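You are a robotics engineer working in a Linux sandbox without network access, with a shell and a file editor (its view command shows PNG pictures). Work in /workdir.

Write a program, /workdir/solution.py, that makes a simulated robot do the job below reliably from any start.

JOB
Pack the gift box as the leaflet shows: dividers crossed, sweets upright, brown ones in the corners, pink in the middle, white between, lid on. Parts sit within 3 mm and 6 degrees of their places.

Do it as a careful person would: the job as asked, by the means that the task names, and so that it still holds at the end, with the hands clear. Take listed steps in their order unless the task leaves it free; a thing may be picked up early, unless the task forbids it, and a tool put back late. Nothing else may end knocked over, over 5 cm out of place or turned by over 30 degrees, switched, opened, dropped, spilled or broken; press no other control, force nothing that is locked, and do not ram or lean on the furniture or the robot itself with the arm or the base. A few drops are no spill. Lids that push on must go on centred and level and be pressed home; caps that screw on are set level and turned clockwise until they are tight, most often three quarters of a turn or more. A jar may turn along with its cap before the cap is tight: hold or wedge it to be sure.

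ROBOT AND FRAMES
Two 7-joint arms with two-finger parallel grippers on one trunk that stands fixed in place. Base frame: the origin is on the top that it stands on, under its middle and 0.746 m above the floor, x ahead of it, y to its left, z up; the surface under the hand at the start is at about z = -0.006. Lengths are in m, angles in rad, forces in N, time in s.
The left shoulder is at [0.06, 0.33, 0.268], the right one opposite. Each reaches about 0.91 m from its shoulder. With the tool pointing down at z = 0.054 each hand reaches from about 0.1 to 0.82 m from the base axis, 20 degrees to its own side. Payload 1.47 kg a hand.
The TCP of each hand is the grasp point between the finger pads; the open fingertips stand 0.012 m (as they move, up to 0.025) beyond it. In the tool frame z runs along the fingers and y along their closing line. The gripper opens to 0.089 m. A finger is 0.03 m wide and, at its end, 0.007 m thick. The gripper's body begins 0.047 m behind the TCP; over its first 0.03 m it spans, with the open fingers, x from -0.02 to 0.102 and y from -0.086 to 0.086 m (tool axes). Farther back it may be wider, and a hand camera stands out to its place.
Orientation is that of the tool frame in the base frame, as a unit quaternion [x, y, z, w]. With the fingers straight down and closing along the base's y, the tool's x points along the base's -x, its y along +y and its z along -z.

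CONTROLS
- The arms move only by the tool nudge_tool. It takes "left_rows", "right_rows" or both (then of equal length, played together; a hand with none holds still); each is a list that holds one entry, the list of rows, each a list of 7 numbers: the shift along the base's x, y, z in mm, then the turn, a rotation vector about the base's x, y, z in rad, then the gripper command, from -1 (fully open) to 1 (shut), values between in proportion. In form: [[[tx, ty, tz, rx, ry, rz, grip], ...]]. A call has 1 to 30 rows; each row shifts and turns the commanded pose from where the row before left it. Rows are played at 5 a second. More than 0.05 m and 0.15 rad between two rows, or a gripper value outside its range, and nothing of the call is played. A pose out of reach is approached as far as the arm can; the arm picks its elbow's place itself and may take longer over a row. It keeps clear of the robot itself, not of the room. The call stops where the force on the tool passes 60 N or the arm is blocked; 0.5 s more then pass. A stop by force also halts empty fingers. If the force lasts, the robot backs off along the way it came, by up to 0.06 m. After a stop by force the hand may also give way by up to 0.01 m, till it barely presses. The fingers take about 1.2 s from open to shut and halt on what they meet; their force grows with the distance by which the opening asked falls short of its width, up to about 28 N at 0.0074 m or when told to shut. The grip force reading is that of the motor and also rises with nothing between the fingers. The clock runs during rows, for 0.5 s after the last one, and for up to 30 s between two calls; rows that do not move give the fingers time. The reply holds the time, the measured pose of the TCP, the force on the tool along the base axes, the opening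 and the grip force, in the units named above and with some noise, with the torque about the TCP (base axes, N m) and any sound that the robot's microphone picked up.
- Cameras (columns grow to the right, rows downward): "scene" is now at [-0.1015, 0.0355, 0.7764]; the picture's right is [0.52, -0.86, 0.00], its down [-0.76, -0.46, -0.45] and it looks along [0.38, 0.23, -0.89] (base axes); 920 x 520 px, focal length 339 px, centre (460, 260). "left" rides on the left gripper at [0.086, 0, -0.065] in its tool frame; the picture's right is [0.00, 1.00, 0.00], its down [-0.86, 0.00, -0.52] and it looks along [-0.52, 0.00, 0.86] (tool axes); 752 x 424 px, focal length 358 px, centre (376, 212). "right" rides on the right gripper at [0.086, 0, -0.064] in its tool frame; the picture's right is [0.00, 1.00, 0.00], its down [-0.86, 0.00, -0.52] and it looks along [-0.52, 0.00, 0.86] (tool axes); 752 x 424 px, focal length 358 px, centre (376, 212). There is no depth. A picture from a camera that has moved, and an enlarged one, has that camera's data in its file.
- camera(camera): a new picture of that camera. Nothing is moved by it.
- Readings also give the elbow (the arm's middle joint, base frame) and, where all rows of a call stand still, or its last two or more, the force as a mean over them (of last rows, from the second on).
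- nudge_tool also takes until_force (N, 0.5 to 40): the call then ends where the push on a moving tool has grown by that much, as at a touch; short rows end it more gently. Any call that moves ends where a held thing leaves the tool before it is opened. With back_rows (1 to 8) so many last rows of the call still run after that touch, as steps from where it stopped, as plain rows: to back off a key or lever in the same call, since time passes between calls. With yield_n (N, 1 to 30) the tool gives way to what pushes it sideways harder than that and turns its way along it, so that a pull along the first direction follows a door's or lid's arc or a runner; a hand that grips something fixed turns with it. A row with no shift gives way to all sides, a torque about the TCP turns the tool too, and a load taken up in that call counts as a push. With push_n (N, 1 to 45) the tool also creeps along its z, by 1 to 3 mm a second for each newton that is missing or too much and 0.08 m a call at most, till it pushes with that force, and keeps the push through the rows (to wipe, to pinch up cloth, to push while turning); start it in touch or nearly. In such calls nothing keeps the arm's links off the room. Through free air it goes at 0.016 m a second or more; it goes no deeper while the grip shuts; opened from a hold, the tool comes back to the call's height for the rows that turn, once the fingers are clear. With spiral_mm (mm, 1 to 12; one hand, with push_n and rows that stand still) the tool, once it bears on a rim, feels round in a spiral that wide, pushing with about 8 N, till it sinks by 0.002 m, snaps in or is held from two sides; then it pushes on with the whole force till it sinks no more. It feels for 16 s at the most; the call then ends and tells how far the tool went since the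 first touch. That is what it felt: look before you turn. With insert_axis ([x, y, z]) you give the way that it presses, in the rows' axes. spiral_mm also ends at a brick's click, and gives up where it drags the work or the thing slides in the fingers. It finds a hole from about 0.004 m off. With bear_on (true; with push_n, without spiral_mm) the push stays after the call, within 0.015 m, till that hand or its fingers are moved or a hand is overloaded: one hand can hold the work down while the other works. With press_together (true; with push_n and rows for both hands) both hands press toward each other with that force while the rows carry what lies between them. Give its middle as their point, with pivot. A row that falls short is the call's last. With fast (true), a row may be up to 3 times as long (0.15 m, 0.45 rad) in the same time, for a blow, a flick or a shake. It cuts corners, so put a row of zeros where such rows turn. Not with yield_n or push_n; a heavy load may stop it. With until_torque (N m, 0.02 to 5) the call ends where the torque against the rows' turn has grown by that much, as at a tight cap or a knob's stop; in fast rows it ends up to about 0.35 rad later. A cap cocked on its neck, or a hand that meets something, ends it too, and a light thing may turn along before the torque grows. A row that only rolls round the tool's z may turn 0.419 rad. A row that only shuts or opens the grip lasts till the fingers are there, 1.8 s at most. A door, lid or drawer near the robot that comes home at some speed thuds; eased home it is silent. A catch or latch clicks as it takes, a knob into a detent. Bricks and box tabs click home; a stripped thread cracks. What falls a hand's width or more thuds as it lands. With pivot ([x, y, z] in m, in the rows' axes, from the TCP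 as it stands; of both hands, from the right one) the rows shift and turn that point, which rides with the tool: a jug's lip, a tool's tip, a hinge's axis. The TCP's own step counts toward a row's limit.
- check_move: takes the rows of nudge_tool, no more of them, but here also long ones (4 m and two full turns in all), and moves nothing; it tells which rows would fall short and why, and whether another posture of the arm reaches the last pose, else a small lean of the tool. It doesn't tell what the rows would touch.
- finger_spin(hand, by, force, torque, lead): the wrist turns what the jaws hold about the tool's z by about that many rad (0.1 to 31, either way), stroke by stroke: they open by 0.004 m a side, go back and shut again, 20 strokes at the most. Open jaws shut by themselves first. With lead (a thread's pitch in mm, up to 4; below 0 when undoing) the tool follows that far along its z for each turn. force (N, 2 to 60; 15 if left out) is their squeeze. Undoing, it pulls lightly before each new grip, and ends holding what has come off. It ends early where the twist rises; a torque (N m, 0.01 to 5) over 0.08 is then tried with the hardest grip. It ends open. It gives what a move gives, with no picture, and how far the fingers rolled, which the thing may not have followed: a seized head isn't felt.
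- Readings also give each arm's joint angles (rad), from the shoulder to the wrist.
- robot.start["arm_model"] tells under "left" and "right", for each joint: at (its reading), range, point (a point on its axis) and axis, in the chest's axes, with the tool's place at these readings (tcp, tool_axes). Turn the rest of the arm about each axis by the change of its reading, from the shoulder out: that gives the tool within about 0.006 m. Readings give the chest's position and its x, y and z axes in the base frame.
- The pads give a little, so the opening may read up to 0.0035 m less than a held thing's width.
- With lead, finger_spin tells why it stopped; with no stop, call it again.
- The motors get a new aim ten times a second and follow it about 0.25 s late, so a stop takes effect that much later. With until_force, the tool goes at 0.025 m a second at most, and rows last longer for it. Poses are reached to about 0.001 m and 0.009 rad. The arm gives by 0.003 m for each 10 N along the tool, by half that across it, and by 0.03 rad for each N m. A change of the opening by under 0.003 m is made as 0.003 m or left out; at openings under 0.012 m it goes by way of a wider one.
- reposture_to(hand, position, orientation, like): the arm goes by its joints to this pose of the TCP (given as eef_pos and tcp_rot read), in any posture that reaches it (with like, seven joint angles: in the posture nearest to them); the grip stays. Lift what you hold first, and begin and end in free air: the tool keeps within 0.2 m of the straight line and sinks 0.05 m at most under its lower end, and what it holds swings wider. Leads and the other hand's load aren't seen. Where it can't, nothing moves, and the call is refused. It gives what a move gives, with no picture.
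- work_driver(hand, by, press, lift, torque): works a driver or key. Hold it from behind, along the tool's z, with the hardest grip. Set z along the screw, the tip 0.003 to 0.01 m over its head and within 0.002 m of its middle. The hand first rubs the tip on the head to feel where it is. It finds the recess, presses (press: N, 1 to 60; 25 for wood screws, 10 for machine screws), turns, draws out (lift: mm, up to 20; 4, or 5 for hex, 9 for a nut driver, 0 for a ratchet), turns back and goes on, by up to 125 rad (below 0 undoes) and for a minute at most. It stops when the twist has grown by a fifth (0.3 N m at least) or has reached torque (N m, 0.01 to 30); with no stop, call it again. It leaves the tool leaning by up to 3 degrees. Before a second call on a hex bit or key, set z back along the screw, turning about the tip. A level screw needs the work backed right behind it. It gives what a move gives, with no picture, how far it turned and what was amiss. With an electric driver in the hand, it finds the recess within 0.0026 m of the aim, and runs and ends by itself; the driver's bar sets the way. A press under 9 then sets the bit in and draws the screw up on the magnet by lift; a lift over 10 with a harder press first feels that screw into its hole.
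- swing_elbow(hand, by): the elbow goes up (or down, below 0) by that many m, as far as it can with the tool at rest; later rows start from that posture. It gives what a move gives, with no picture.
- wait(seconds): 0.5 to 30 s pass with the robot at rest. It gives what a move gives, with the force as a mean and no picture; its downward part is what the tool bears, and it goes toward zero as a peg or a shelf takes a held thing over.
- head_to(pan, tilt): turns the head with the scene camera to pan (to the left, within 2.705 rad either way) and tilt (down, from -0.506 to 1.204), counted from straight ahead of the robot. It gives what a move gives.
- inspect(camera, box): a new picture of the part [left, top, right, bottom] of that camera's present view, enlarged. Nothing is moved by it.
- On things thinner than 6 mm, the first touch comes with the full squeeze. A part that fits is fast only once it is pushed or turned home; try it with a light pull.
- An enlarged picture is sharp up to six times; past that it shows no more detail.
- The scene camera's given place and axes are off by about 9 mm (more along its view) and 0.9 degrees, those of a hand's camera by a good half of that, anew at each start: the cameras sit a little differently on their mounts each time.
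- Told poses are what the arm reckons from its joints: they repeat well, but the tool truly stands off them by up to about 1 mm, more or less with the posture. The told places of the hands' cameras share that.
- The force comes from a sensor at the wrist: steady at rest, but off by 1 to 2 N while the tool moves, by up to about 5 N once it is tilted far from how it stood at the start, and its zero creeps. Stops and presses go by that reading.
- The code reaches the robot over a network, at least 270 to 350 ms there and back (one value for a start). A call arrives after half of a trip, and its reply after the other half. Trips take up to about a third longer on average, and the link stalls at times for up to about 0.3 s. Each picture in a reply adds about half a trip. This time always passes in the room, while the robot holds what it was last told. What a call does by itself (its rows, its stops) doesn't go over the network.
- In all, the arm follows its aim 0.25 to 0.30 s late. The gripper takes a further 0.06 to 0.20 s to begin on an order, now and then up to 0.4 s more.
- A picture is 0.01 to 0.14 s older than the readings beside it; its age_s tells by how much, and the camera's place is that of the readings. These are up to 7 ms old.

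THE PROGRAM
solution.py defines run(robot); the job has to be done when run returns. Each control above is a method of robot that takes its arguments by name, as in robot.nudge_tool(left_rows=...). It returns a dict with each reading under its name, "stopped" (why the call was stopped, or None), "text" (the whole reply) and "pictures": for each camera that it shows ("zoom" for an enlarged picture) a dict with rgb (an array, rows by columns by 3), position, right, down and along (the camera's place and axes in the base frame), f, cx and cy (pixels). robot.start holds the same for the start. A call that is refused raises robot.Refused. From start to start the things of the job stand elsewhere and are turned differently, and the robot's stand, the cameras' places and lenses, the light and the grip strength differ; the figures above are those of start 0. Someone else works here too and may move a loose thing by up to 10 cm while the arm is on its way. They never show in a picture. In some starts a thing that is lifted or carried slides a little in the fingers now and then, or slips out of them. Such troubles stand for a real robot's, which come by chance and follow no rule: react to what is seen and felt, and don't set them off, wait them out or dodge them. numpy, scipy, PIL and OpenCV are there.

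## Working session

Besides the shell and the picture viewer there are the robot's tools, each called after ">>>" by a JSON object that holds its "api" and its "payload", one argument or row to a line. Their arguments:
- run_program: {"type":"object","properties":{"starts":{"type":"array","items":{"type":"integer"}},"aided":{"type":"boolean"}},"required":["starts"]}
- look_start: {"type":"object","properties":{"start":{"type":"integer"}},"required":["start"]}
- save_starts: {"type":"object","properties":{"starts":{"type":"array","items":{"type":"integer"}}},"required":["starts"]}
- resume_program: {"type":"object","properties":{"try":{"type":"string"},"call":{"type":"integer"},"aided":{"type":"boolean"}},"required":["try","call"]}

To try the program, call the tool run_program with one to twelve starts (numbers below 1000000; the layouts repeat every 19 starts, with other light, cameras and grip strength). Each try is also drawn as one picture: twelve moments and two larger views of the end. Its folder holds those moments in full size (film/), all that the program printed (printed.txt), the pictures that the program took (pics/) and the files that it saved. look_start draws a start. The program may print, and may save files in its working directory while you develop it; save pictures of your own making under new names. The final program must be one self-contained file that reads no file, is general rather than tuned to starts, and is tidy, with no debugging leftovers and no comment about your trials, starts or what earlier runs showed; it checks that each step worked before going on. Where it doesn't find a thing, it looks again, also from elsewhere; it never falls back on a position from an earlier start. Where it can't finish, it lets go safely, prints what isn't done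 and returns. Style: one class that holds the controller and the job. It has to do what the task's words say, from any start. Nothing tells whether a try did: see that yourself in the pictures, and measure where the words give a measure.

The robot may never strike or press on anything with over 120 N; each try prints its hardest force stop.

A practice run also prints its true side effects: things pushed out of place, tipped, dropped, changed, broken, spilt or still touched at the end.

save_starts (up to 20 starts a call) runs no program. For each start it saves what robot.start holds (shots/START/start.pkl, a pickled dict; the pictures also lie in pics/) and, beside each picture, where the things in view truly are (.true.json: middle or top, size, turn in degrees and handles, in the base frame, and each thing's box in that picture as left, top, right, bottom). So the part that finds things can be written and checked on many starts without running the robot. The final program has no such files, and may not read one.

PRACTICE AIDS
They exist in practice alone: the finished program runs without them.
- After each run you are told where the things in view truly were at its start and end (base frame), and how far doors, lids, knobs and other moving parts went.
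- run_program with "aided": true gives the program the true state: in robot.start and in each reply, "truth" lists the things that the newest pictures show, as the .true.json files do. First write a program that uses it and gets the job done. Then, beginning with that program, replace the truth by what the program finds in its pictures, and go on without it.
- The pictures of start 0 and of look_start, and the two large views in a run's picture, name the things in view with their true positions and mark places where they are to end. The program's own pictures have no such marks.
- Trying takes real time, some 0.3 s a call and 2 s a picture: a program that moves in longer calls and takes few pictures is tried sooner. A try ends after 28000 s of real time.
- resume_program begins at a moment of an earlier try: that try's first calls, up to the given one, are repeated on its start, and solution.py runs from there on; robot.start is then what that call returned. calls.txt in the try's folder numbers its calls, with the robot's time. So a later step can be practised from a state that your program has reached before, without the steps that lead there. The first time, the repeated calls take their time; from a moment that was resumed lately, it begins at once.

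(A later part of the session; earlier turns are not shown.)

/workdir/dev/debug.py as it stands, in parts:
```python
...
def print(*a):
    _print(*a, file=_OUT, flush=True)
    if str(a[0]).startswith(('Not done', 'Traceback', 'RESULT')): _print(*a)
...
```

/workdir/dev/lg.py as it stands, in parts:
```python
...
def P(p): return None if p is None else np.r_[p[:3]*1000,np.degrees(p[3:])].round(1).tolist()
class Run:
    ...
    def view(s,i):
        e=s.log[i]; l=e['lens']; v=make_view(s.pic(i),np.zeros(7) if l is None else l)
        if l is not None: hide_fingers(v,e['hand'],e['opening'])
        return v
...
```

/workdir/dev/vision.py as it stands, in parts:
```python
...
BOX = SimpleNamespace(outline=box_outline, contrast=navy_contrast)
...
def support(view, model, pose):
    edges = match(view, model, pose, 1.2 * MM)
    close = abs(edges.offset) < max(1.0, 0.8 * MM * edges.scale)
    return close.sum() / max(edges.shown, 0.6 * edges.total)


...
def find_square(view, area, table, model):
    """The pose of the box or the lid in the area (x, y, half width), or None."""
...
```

```bash
cd /workdir; cat dev/build.sh dev/debug.py dev/dbg.sh dev/lg.py dev/show.py dev/x1.py
```

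```text
#!/bin/sh
# build.sh [extra files...]: vision + job + extras -> solution.py
cd /workdir && cat dev/vision.py dev/job.py "$@" > solution.py && python -m py_compile solution.py && rm -rf __pycache__ && wc -l solution.py


# ================= debug tail
import sys, pickle, traceback
np.set_printoptions(precision=2, suppress=True, linewidth=200)
_LOG = []
_OUT = open('debug.txt', 'w'); _print = print
def print(*a):
    _print(*a, file=_OUT, flush=True)
    if str(a[0]).startswith(('Not done', 'Traceback', 'RESULT')): _print(*a)
def _p(p): return None if p is None else np.r_[p[:3] * 1000, np.degrees(p[3:])].round(1).tolist()
_fit = fit
def fit(views, model, prior, spread, *a, **k):
    r = _fit(views, model, prior, spread, *a, **k)
    fr = sys._getframe(1)
    if 'self' in fr.f_locals:
        name = [n for n, m in dict(BOX=BOX, LID=LID, DIV=DIVIDER, **SWEETS).items() if m is model] or ['?']
        print('    fit', fr.f_code.co_name, name[0], _p(r[0]), 'd', _p(r[0] - prior), round(float(r[1]), 2))
        _LOG[-1].setdefault('fits', []).append((name[0], np.array(prior), r[0], views[0].origin, views[0].axes))
    return r
_bf = best_fit
def best_fit(view, model, guesses, *a):
    r = _bf(view, model, guesses, *a); fr = sys._getframe(1)
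    if 'self' in fr.f_locals:
        name = [n for n, m in dict(BOX=BOX, LID=LID, DIV=DIVIDER, **SWEETS).items() if m is model] or ['?']
        print('    fit', fr.f_code.co_name, name[0], _p(r[0]), 'd', _p(r[0] - guesses[0]), round(float(r[1]), 2))
        _LOG[-1].setdefault('fits', []).append((name[0], np.array(guesses[0]), r[0], view.origin, view.axes))
    return r
_fl = fit_lens
def fit_lens(*a):
    r = _fl(*a); print('    lens', _p(r[0][:6]), round(r[0][6], 4), _p(r[1]), r[2]); return r
class _Robot:
    def __init__(s, r): s.r = r; s.start = r.start; s.Refused = r.Refused; s.n = 0; s.job = None
    def __getattr__(s, name):
        def call(**k):
            s.n += 1
            r = getattr(s.r, name)(**k)
            if r.get('pictures'):
                fr = sys._getframe(2); cam = k.get('camera'); j = s.job
                e = dict(n=s.n, cam=cam, where=fr.f_code.co_name, line=fr.f_lineno, truth=r.get('truth'), lens=j.lens.get(cam), box=j.box, table=j.table,
                         hand=j.hand_pose(cam) if cam in SIDE else None, opening=j.opening(cam) if cam in SIDE else None)
                _LOG.append(e); print('   look', len(_LOG) - 1, 'call', s.n, cam, e['where'])
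            if r.get('stopped') and 'as much as was asked' not in r['stopped']:
                print('   STOPPED call', s.n, r['stopped'])
            if name == 'check_move' and 'every row' not in r['text']: print('   check', list(k), r['text'][:330].replace('\n', ' '))
            for key in r:
                if 'sound' in key or 'heard' in key: print('   SOUND call', s.n, key, r[key])
            return r
        return call
def _wrap(name):
    f = getattr(BoxPacker, name)
    def g(self, *a, **k):
        top = name in _TOP
        if top: print('>>', name, [x for x in a if isinstance(x, (str, tuple, bool))], 'call', self.robot.n, 't', self.readings['time_s'])
        r = f(self, *a, **k)
        if name == 'choose' and r: print('  plan', r.hand, _p(r.thing), _p(r.grip), _p(r.place))
        elif name == 'move':
            if not r and 'until_force' not in k: print('   SHORT call', self.robot.n, a[0], _p(a[1]), _p(self.hand_pose(a[0])))
        elif name == 'feel':
            if r: print('   touch call', self.robot.n, _p(self.hand_pose(a[0]) - a[1])[:3], self.readings[a[0] + '_ft_force'], self.readings[a[0] + '_moment'])
        elif name == 'settle':
            e = self.hand_pose(a[0]) - a[1]; e[3] = wrapped(e[3]); print('    settle', _p(e))
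        elif r is None or r is False or r is np.False_: print('<< FAILED', name, 'call', self.robot.n)
        return r
    setattr(BoxPacker, name, g)
_TOP = [n for n in vars(BoxPacker) if n.split('_')[0] in ('pack', 'put', 'calibrate', 'pick', 'insert', 'find', 'home', 'right', 'stand', 'centre', 'seat', 'lower', 'press')]
for _n in _TOP + ['choose', 'move', 'settle', 'feel']: _wrap(_n)
def run(robot):
    r = _Robot(robot); r.job = BoxPacker(r)
    try:
        _main(r.job)
    except Exception:
        print(traceback.format_exc())
    print('END t', r.job.readings['time_s'], 'calls', r.n)
    pickle.dump(_LOG, open('log.pkl', 'wb'))
def _main(job): job.work()
#!/bin/sh
sed 's/, 0.0, 0.0\]/]/g; s/,//g; s/\.0\b//g' $(ls -d /workdir/runs/$1 | tail -1)/debug.txt
import pickle,glob,json,sys,time
from vision import *
import vision
from tv import overlay,err
np.set_printoptions(precision=2,suppress=True,linewidth=200)
def P(p): return None if p is None else np.r_[p[:3]*1000,np.degrees(p[3:])].round(1).tolist()
class Run:
    def __init__(s,pat):
        s.d=sorted(glob.glob('runs/'+pat))[-1]; s.log=pickle.load(open(s.d+'/log.pkl','rb'))
        s.fs=[f for f in sorted(glob.glob(s.d+'/pics/*.png'),key=lambda f:int(f.split('/')[-1].split('_')[0])) if '/000_' not in f][-len(s.log):]
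    def pic(s,i):
        j=json.load(open(s.fs[i][:-3]+'json')); j['rgb']=cv2.imread(s.fs[i])[...,::-1]; return j
    def view(s,i):
        e=s.log[i]; l=e['lens']; v=make_view(s.pic(i),np.zeros(7) if l is None else l)
        if l is not None: hide_fingers(v,e['hand'],e['opening'])
        return v
def runs(pat): return [Run(d[5:]) for d in sorted(glob.glob('runs/'+pat)) if glob.glob(d+'/log.pkl')]
# show.py RUN idx... : montage of looks by log index (half size with -h)
import sys,glob,cv2,numpy as np
a=sys.argv[1:]; half='-h' in a; a=[x for x in a if x!='-h']
d=sorted(glob.glob('runs/'+a[0]))[-1]
fs=[f for f in sorted(glob.glob(d+'/pics/*.png'),key=lambda f:int(f.split('/')[-1].split('_')[0])) if '/000_' not in f]
ims=[]
for i in a[1:]:
    im=cv2.resize(cv2.imread(fs[int(i)]),(500,282) if half else (752,424),interpolation=cv2.INTER_AREA); cv2.putText(im,i,(4,16),0,.5,(0,255,255),1); ims.append(im)
n=3 if half else min(2,len(ims))
while len(ims)%n: ims.append(ims[0]*0)
cv2.imwrite('pics/m.png',np.vstack([np.hstack(ims[i:i+n]) for i in range(0,len(ims),n)]))
BoxPacker.trial = lambda self: (.013, .0293)
```

```bash
cd /workdir && cat dev/x4.py; echo ------; cat dev/x7.py; echo -----; cat dev/x5.py; echo ----; cat dev/x6.py; ls runs | tail -30; ls runs/$(ls runs | grep start3$ | head -1)
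```

```text
def _main(j):
    j.robot.head_to(pan=0.0, tilt=1.1)
    for hand in SIDE: j.move(hand, np.r_[0.35, j.aim[hand][1], 0.28, j.aim[hand][3:]])
    j.find_box(); h = 'right'; KIND = 'pink'
    j.calibrate(h) or j.calibrate(h)
    s = j.find_sweet(KIND); s[3] = -.3
    plan = SimpleNamespace(hand=h, thing=s, grip=pose_of(z=.016 - FOOT_BELOW))
    def loc(v, near):
        f = j.loose_sweets(v, (*near[:2], .055), KIND)
        return pose_of(*min(f, key=lambda p: apart(p, near))[:3], near[3]) if f else None
    rd = lambda: '%.1f/%.1f%s' % (j.opening(h) * 1000, j.readings[h + '_grasp_force'], '!' if j.readings['stopped'] else '')
    at = lambda tips: joined(plan.thing, pose_of(z=tips / 1000 - FOOT_BELOW))
    for args in SETS:
        out = []
        for k in range(4):
            j.jaw[h] = .044; plan.thing[3] -= .13
            if not j.home_in(plan, loc): break
            out += take(j, h, at, rd, *args)
            g = j.aim[h].copy()
            j.move(h, raised(g, .03), stride=.006); out.append('^' + rd())
            j.move(h, raised(g, .03) + pose_of(y=.03)); j.move(h, raised(g, .03)); out.append(rd())
            if k == 0: j.look(h)
            j.move(h, raised(g, .001), stride=.006, rest=2)
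            j.set_jaw(h, .044); out.append('|')
        print('T', args, ' '.join(out))
    j.rise(h); j.park(h); j.robot.head_to(pan=2.7, tilt=-.5)
------
def _main(j):
    j.robot.head_to(pan=0.0, tilt=1.1)
    for hand in SIDE: j.move(hand, np.r_[0.35, j.aim[hand][1], 0.28, j.aim[hand][3:]])
    j.find_box(); h = 'right'; KIND = 'pink'
    j.calibrate(h) or j.calibrate(h) or j.calibrate(h)
    s = j.find_sweet(KIND); s[3] = -.3
    plan = SimpleNamespace(hand=h, thing=s, grip=pose_of(z=.016 - FOOT_BELOW))
    def loc(v, near):
        f = j.loose_sweets(v, (*near[:2], .055), KIND)
        return pose_of(*min(f, key=lambda p: apart(p, near))[:3], near[3]) if f else None
    rd = lambda: '%.1f/%.1f%s' % (j.opening(h) * 1000, j.readings[h + '_grasp_force'], '!' if j.readings['stopped'] else '')
    j.jaw[h] = .044; assert j.home_in(plan, loc); p = plan.thing; rng = np.random.default_rng(int(abs(s[0]) * 1e6)); out = []
    for k, mode in enumerate(MODES):
        pass
        at = lambda tips, off=0: joined(p, pose_of(0, off / 1000, tips / 1000 - FOOT_BELOW))
        take(j, h, at, mode, k); out.append(mode + rd())
        if not j.readings['stopped']: j.play(h, [], rest=3)
        if j.readings['stopped']: out.append('KICK ' + rd()); break
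        j.set_jaw(h, .044)
        p[:2] = joined(j.hand_pose(h), joined(inverse(j.hand_pose(h)), p) * [1, 0, 1, 0, 0, 0])[:2]
    print('T', k, ' '.join(out[:3]), '...', ' '.join(out[-4:]))
    j.set_jaw(h, .044); j.rise(h); j.park(h); j.robot.head_to(pan=2.7, tilt=-.5)
-----
MODES = 'a'
def take(j, h, at, mode, k):
    j.jaw[h] = 0
    j.move(h, at(34, 3.5), stride=.015, rest=3); out = []
    f0 = j.readings[h + '_mean force'][2]
    for z in np.arange(31, 22, -.7):
        j.move(h, at(z, 3.5), rest=4); f = j.readings[h + '_mean force'][2] - f0
        out.append('%.1f/%.1f' % ((j.hand_pose(h)[2] - at(0)[2]) * 1000, f))
        if f > 4: break
    print('RESULT', *out); j.look(h); j.rise(h)
def give(j, h, at): pass
----
def _main(j):
    j.robot.head_to(pan=0.0, tilt=1.1)
    for hand in SIDE: j.move(hand, np.r_[0.35, j.aim[hand][1], 0.28, j.aim[hand][3:]])
    j.find_box(); h = 'right'; KIND = 'pink'
    j.calibrate(h) or j.calibrate(h) or j.calibrate(h)
    s = j.find_sweet(KIND); s[3] = -.3
    plan = SimpleNamespace(hand=h, thing=s, grip=pose_of(z=.016 - FOOT_BELOW))
    def loc(v, near):
        f = j.loose_sweets(v, (*near[:2], .055), KIND)
        return pose_of(*min(f, key=lambda p: apart(p, near))[:3], near[3]) if f else None
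    rd = lambda: '%.1f/%.1f%s' % (j.opening(h) * 1000, j.readings[h + '_grasp_force'], '!' if j.readings['stopped'] else '')
    j.jaw[h] = .044; assert j.home_in(plan, loc); p = plan.thing; rng = np.random.default_rng(int(abs(s[0]) * 1e6)); out = []
    for k, mode in enumerate(MODES):
        p[3] = -.2 - .7 * rng.random()
        at = lambda tips, off=0: joined(p, pose_of(0, off / 1000, tips / 1000 - FOOT_BELOW))
        take(j, h, at, mode, k); out.append(mode + rd())
        if not j.readings['stopped']: j.play(h, [], rest=3)
        if j.readings['stopped']: out.append('KICK ' + rd()); break
        give(j, h, at); j.set_jaw(h, .044)
        p[:2] = _fit([j.look(h)], SWEETS[KIND], p, [.005, .005, 0, 0, 0, 0], .004)[0][:2]
    print('RESULT', k, ' '.join(out))
    j.set_jaw(h, .044); j.rise(h); j.park(h); j.robot.head_to(pan=2.7, tilt=-.5)
034_start33
035_start33
036_start33
037_start33
038_start33
039_start33
040_start3
040_start33
040_start37
040_start41
040_start47
040_start60
040_start79
041_start3
041_start33
041_start37
041_start41
041_start47
041_start60
041_start79
042_start3
042_start33
042_start37
042_start41
042_start47
042_start60
042_start79
043_start14
043_start33
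043_start47
calls.txt
film
film.png
pics
printed.txt
solution.py
```

View /workdir/start0/pics/000_scene.png

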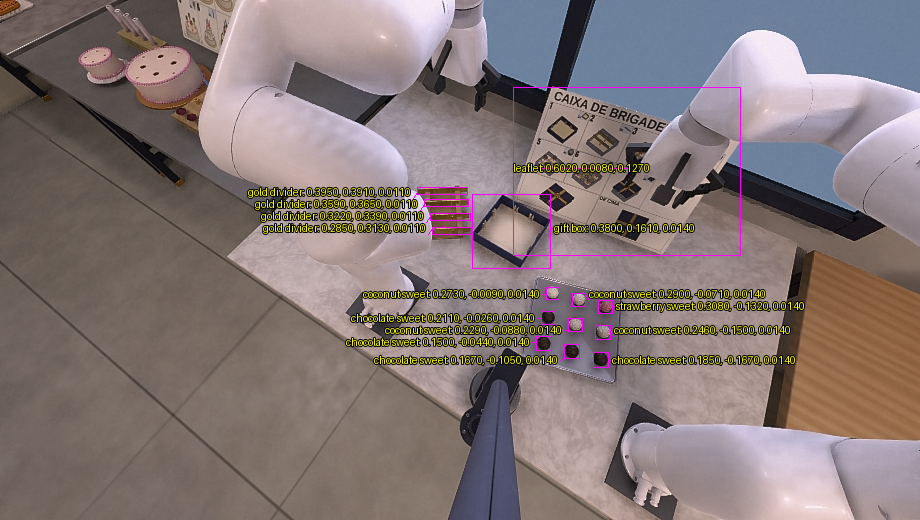

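```bash
cd /workdir && sed -n 1,40p dev/tv.py | head -40; dev/dbg.sh 020_start79 | head -20; python dev/show.py 020_start79 3 6
```

```text
import pickle,glob,time,sys
from vision import *
np.set_printoptions(precision=1,suppress=True,linewidth=200)
LOGS=sorted(glob.glob('runs/00[67]_*/log.pkl'))
def overlay(view,items,name=None,gain=150):
    im=np.ascontiguousarray((view.rgb*gain).clip(0,255).astype(np.uint8))
    im[view.clear==0,1]+=60
    for model,pose in items:
        L=model.outline(within(pose,eye(view)))
        for u in project(view,placed(pose,L[:,0])): cv2.circle(im,tuple(int(x) for x in np.round(u.clip(-9e3,9e3))),1,(255,0,0),-1)
        for u in match(view,model,pose,.0012).pixels: cv2.circle(im,tuple(int(x) for x in np.round(u)),1,(0,255,0),-1)
    if name: cv2.imwrite(name,im[...,::-1])
    return im
def err(pose,T,name,per):
    t=min((t for t in T if t['name'].endswith(name)),key=lambda t:apart(t['centre'],pose))
    z=t['foot_top_z'][0]+{'box':0,'lid':0,'divider':.011,'sweet':.0166}[name]
    return np.r_[(pose[:3]-[*t['centre'][:2],z])*1000,np.degrees(wrapped(pose[3]-np.radians(t['yaw']),per))]
if __name__=='__main__':
  for f in LOGS:
    log=pickle.load(open(f,'rb')); print(f)
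    for tag,r in log:
        if tag not in sys.argv[1:]: continue
        v=make_view(list(r['pictures'].values())[0],np.zeros(7)); T=log[0][1]['truth']
        t=time.time()
        b=find_square(v,(.3,.1,.5),-.005,BOX); l=find_square(v,(.3,.35,.4),-.005,LID)
        print(' ',tag,'box',None if b is None else (err(b,T,'box',QUARTER),round(support(v,BOX,b),2)),'lid',None if l is None else (err(l,T,'lid',QUARTER),round(support(v,LID,l),2)))
        D=find_dividers(v,(.3,.25,.3),.012,LEVEL); print('   div',[(err(d,T,'divider',np.pi).round().tolist(),float(round(support(v,DIVIDER,d),2)),round(float(notch_depth(v,d)),2)) for d in sorted(D,key=lambda d:d[0])])
        S=find_sweets(v,(.3,-.15,.3),.015); print('   sw',[(s.kind[0],int(np.linalg.norm(err(s.pose,T,'sweet',1)[:2])),round(float(s.share),2)) for s in S],round(time.time()-t,1))
>> find_box [] call 3 t 4.8
   look 0 call 6 scene survey
>> calibrate ['right'] call 6 t 15
   look 1 call 9 right calibrate
   look 2 call 11 right calibrate
   look 3 call 15 right calibrate
    lens [1.8 3.1 -4.9 -0.5 -0.1 0.3] 0.0014 [284.9 30.1 -1.8 11.8] 0
<< FAILED calibrate call 15
>> calibrate ['right'] call 15 t 36.9
   look 4 call 18 right calibrate
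   look 5 call 20 right calibrate
   look 6 call 24 right calibrate
    lens [2.1 3.1 -4.6 -0.5 -0.1 0.2] -0.0013 [284.8 30.1 -1.9 11.8] 0.7833333333333333
>> find_sweet ['pink'] call 24 t 54.1
   look 7 call 28 scene survey
>> home_in [] call 28 t 66.3
   look 8 call 30 right home_in
   look 9 call 32 right home_in
T 39 27.4/5.3 27/4.9 27/5.4 ... 25.8/2.9 25.8/2.7 26.2/3.3 26.2/3
END t 361.2 calls 197
```

View /workdir/pics/m.png

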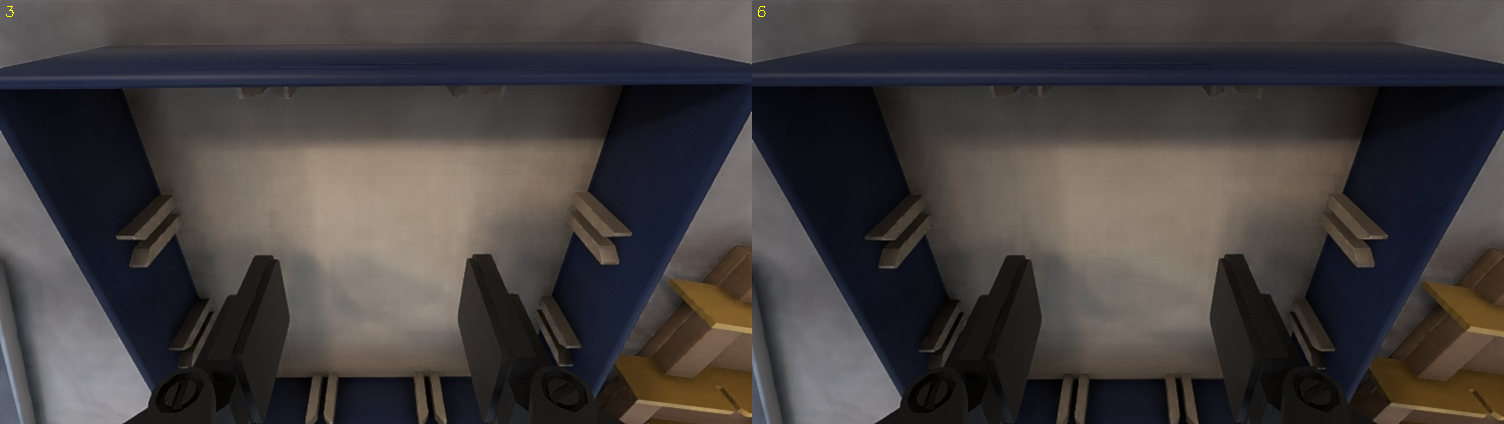

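```bash
cd /workdir && cat > dev/q.py <<'E'
from lg import *
r=Run('020_start79')
for i in range(1,7):
    e=r.log[i]; print(i,P(e['box']),[(t['centre'],t['yaw']) for t in e['truth'] or [] if t['name']=='gift box'])
r=Run('019_start52')
for i in (1,2,4,5):
    e=r.log[i]; v=r.view(i); print(i,P(e['box']),[(t['centre'],t['yaw'],t['foot_top_z']) for t in e['truth'] or [] if t['name']=='gift box'])
    for dz in (-.01,0,.01): 
        p=find_square(v,(*e['hand'][:2],.25),e['table']+dz,BOX); print('  ',dz,P(p),p is not None and support(v,BOX,p))
E
python dev/q.py
```

```text
1 [374.6, 6.2, 6.1, 10.8, 0.0, 0.0] []
2 [363.2, -0.4, -5.0, 11.5, 0.0, 0.0] []
3 [283.2, 28.1, -5.0, 12.0, 0.0, 0.0] []
4 [283.2, 28.1, -5.0, 12.0, 0.0, 0.0] []
5 [282.7, 27.8, -5.0, 12.1, 0.0, 0.0] []
6 [283.6, 28.1, -5.0, 12.0, 0.0, 0.0] []
1 [347.9, -18.0, -37.8, -4.2, 0.0, 0.0] []
   -0.01 [345.3, -6.1, -18.3, 86.0, 0.0, 0.0] 0.91875
   0 [345.3, -6.1, -18.3, 86.0, 0.0, 0.0] 0.91875
   0.01 [345.3, -6.1, -18.3, 86.0, 0.0, 0.0] 0.91875
2 [340.2, -1.7, -5.0, -3.9, 0.0, 0.0] []
   -0.01 [344.6, -5.9, -18.3, 86.0, 0.0, 0.0] 0.78125
   0 None False
   0.01 None False
4 [347.9, -18.0, -37.8, -4.2, 0.0, 0.0] []
   -0.01 [345.3, -6.2, -18.1, 86.0, 0.0, 0.0] 0.91875
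   0 [345.3, -6.2, -18.1, 86.0, 0.0, 0.0] 0.91875
   0.01 [345.3, -6.2, -18.1, 86.0, 0.0, 0.0] 0.91875
5 [345.3, -6.2, -5.0, -4.0, 0.0, 0.0] []
   -0.01 [344.5, -5.9, -18.2, 86.0, 0.0, 0.0] 0.7901785714285714
   0 None False
   0.01 None False
```

```bash
cd /workdir && d=$(ls -d runs/*_start3 | while read x; do grep -l 'put_lid' $x/debug.txt 2>/dev/null; done | tail -1); echo $d; r=$(basename $(dirname $d)); dev/dbg.sh $r | sed -n '/put_lid/,$p'; dev/dbg.sh $r | sed -n '/pack_divider/,/pack_sweet/p' | head -32; grep -h STOPPED runs/*/debug.txt | sed 's/call [0-9]*//' | sort | uniq -c | sort -rn | head
```

```text
runs/010_start3/debug.txt
>> put_lid [] call 438 t 787.7
>> find_lid [] call 438 t 787.7
   look 120 call 441 scene survey
  plan left [229.8 504.4 -1.7 304.7] [0 0 22.5 0] [0 0 39.5 0]
   look 121 call 444 left put_lid
    fit <genexpr> BOX [365.6 1.6 -1.7 11.2] d [-0.1 -0.2 -0 0] 0.78
    fit <genexpr> BOX [365.6 1.6 -1.7 11.2] d [0 0 -0 0] 0.78
>> home_in [] call 444 t 804.9
   look 122 call 447 left home_in
   look 123 call 449 left home_in
    settle [-0 -0.8 -0.4 0.7 -0.1 -0.1]
   look 124 call 455 left put_lid
   look 125 call 459 left put_lid
    fit put_lid LID [-0.3 -0 -22 -7.3 0.1 0.3] d [0.3 -0.5 0.3 -6.6 0 0.2] 0.95
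    settle [-0.1 0.2 0.6 0.3 0.1 0.1]
   touch call 464 [0.3 -0.8 9] [0.2 -0.5 0.7] [0.06 0.01 -0.01]
lid depth -15.998633145473049 [0.2 -0.5 0.7] [0.06 0.01 -0.01]
   touch call 465 [0.4 0.1 8.6] [-1 1.2 3.7] [0 0.08 -0.07]
lid depth -16.398633145473045 [-1 1.2 3.7] [0 0.08 -0.07]
   look 126 call 466 left put_lid
   look 127 call 470 left put_lid
END t 863.8 calls 471
>> pack_divider [True] call 25 t 64.4
>> pick_divider [True] call 25 t 64.4
>> find_divider [True] call 25 t 64.4
   look 7 call 28 scene survey
  plan left [309.2 223.9 15.3 89.3] [0 0 0 0] [24 0 15 90]
>> home_in [] call 29 t 74
   look 8 call 31 left home_in
   look 9 call 33 left home_in
    settle [-0.1 0.4 -0.8 0.1 -0.2 0.2]
   look 10 call 40 left pick_divider
>> insert_divider [] call 41 t 102.3
   look 11 call 44 left insert_divider
    fit <genexpr> BOX [365.1 2.3 -1.6 11.3] d [0.1 0.3 0 0] 0.9
    fit <genexpr> BOX [365.1 2.3 -1.6 11.3] d [0 -0 0 0] 0.9
    fit insert_divider DIV [-0.3 -0.4 0.7 0.1 0.5 0] d [-0.1 -0.4 0 0.1 0.3 0] 0.91
    settle [0.5 -0.3 0.3 0.2 -0.1 0]
   look 12 call 49 left insert_divider
    fit <genexpr> BOX [364.9 2.4 -1.5 11.3] d [-0.1 0.1 0.2 0] 0.9
    fit <genexpr> BOX [364.9 2.4 -1.5 11.3] d [-0 0 0.2 0] 0.9
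    fit insert_divider DIV [-0.1 -0.4 0.7 0.1 0.5 0] d [-0.1 -0.4 0 0.1 0.3 0] 0.91
    settle [-0.3 -0.3 -0.3 0.2 -0.1 0]
   look 13 call 52 left insert_divider
   touch call 53 [0.5 -0.3 3] [-0.1 0.3 0.6] [-0.08 -0.02 0.01]
short 0.03108617584167417 [-0.1 0.3 0.6]
   look 14 call 56 left insert_divider
>> pack_divider [True] call 56 t 126.4
>> pick_divider [True] call 56 t 126.4
>> find_divider [True] call 56 t 126.4
   look 15 call 59 scene survey
  plan left [264 223.8 15.3 89.5] [0 0 0 0] [-24 0 15 90]
>> home_in [] call 60 t 134.9
   look 16 call 62 left home_in
     84    STOPPED  stopped in row 3 (right hand): the held thing left the tool; the commanded pose is now the measured one
      9    STOPPED  stopped in row 1 (right hand): the held thing left the tool; the commanded pose is now the measured one
      5    STOPPED  stopped in row 9 (right hand): the held thing left the tool; the commanded pose is now the measured one
      4    STOPPED  stopped in row 7 (right hand): the held thing left the tool; the commanded pose is now the measured one
      3    STOPPED  stopped in row 6 (right hand): the held thing left the tool; the commanded pose is now the measured one
      3    STOPPED  stopped in row 2 (right hand): the held thing left the tool; the commanded pose is now the measured one
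      2    STOPPED  stopped in row 4 (right hand): the held thing left the tool; the commanded pose is now the measured one
      1    STOPPED  stopped in row 5 (right hand): the held thing left the tool; the commanded pose is now the measured one
      1    STOPPED  stopped in row 10 (right hand): the held thing left the tool; the commanded pose is now the measured one
```

```bash
cd /workdir && python dev/show.py 010_start3 11 13 14 39 41 42 123 125 127 -h; grep -v '^ *$' runs/010_start3/calls.txt | sed -n '53p;464p' | cut -c1-400
```

```text
53 122.6 s nudge_tool
464 849.0 s nudge_tool
```

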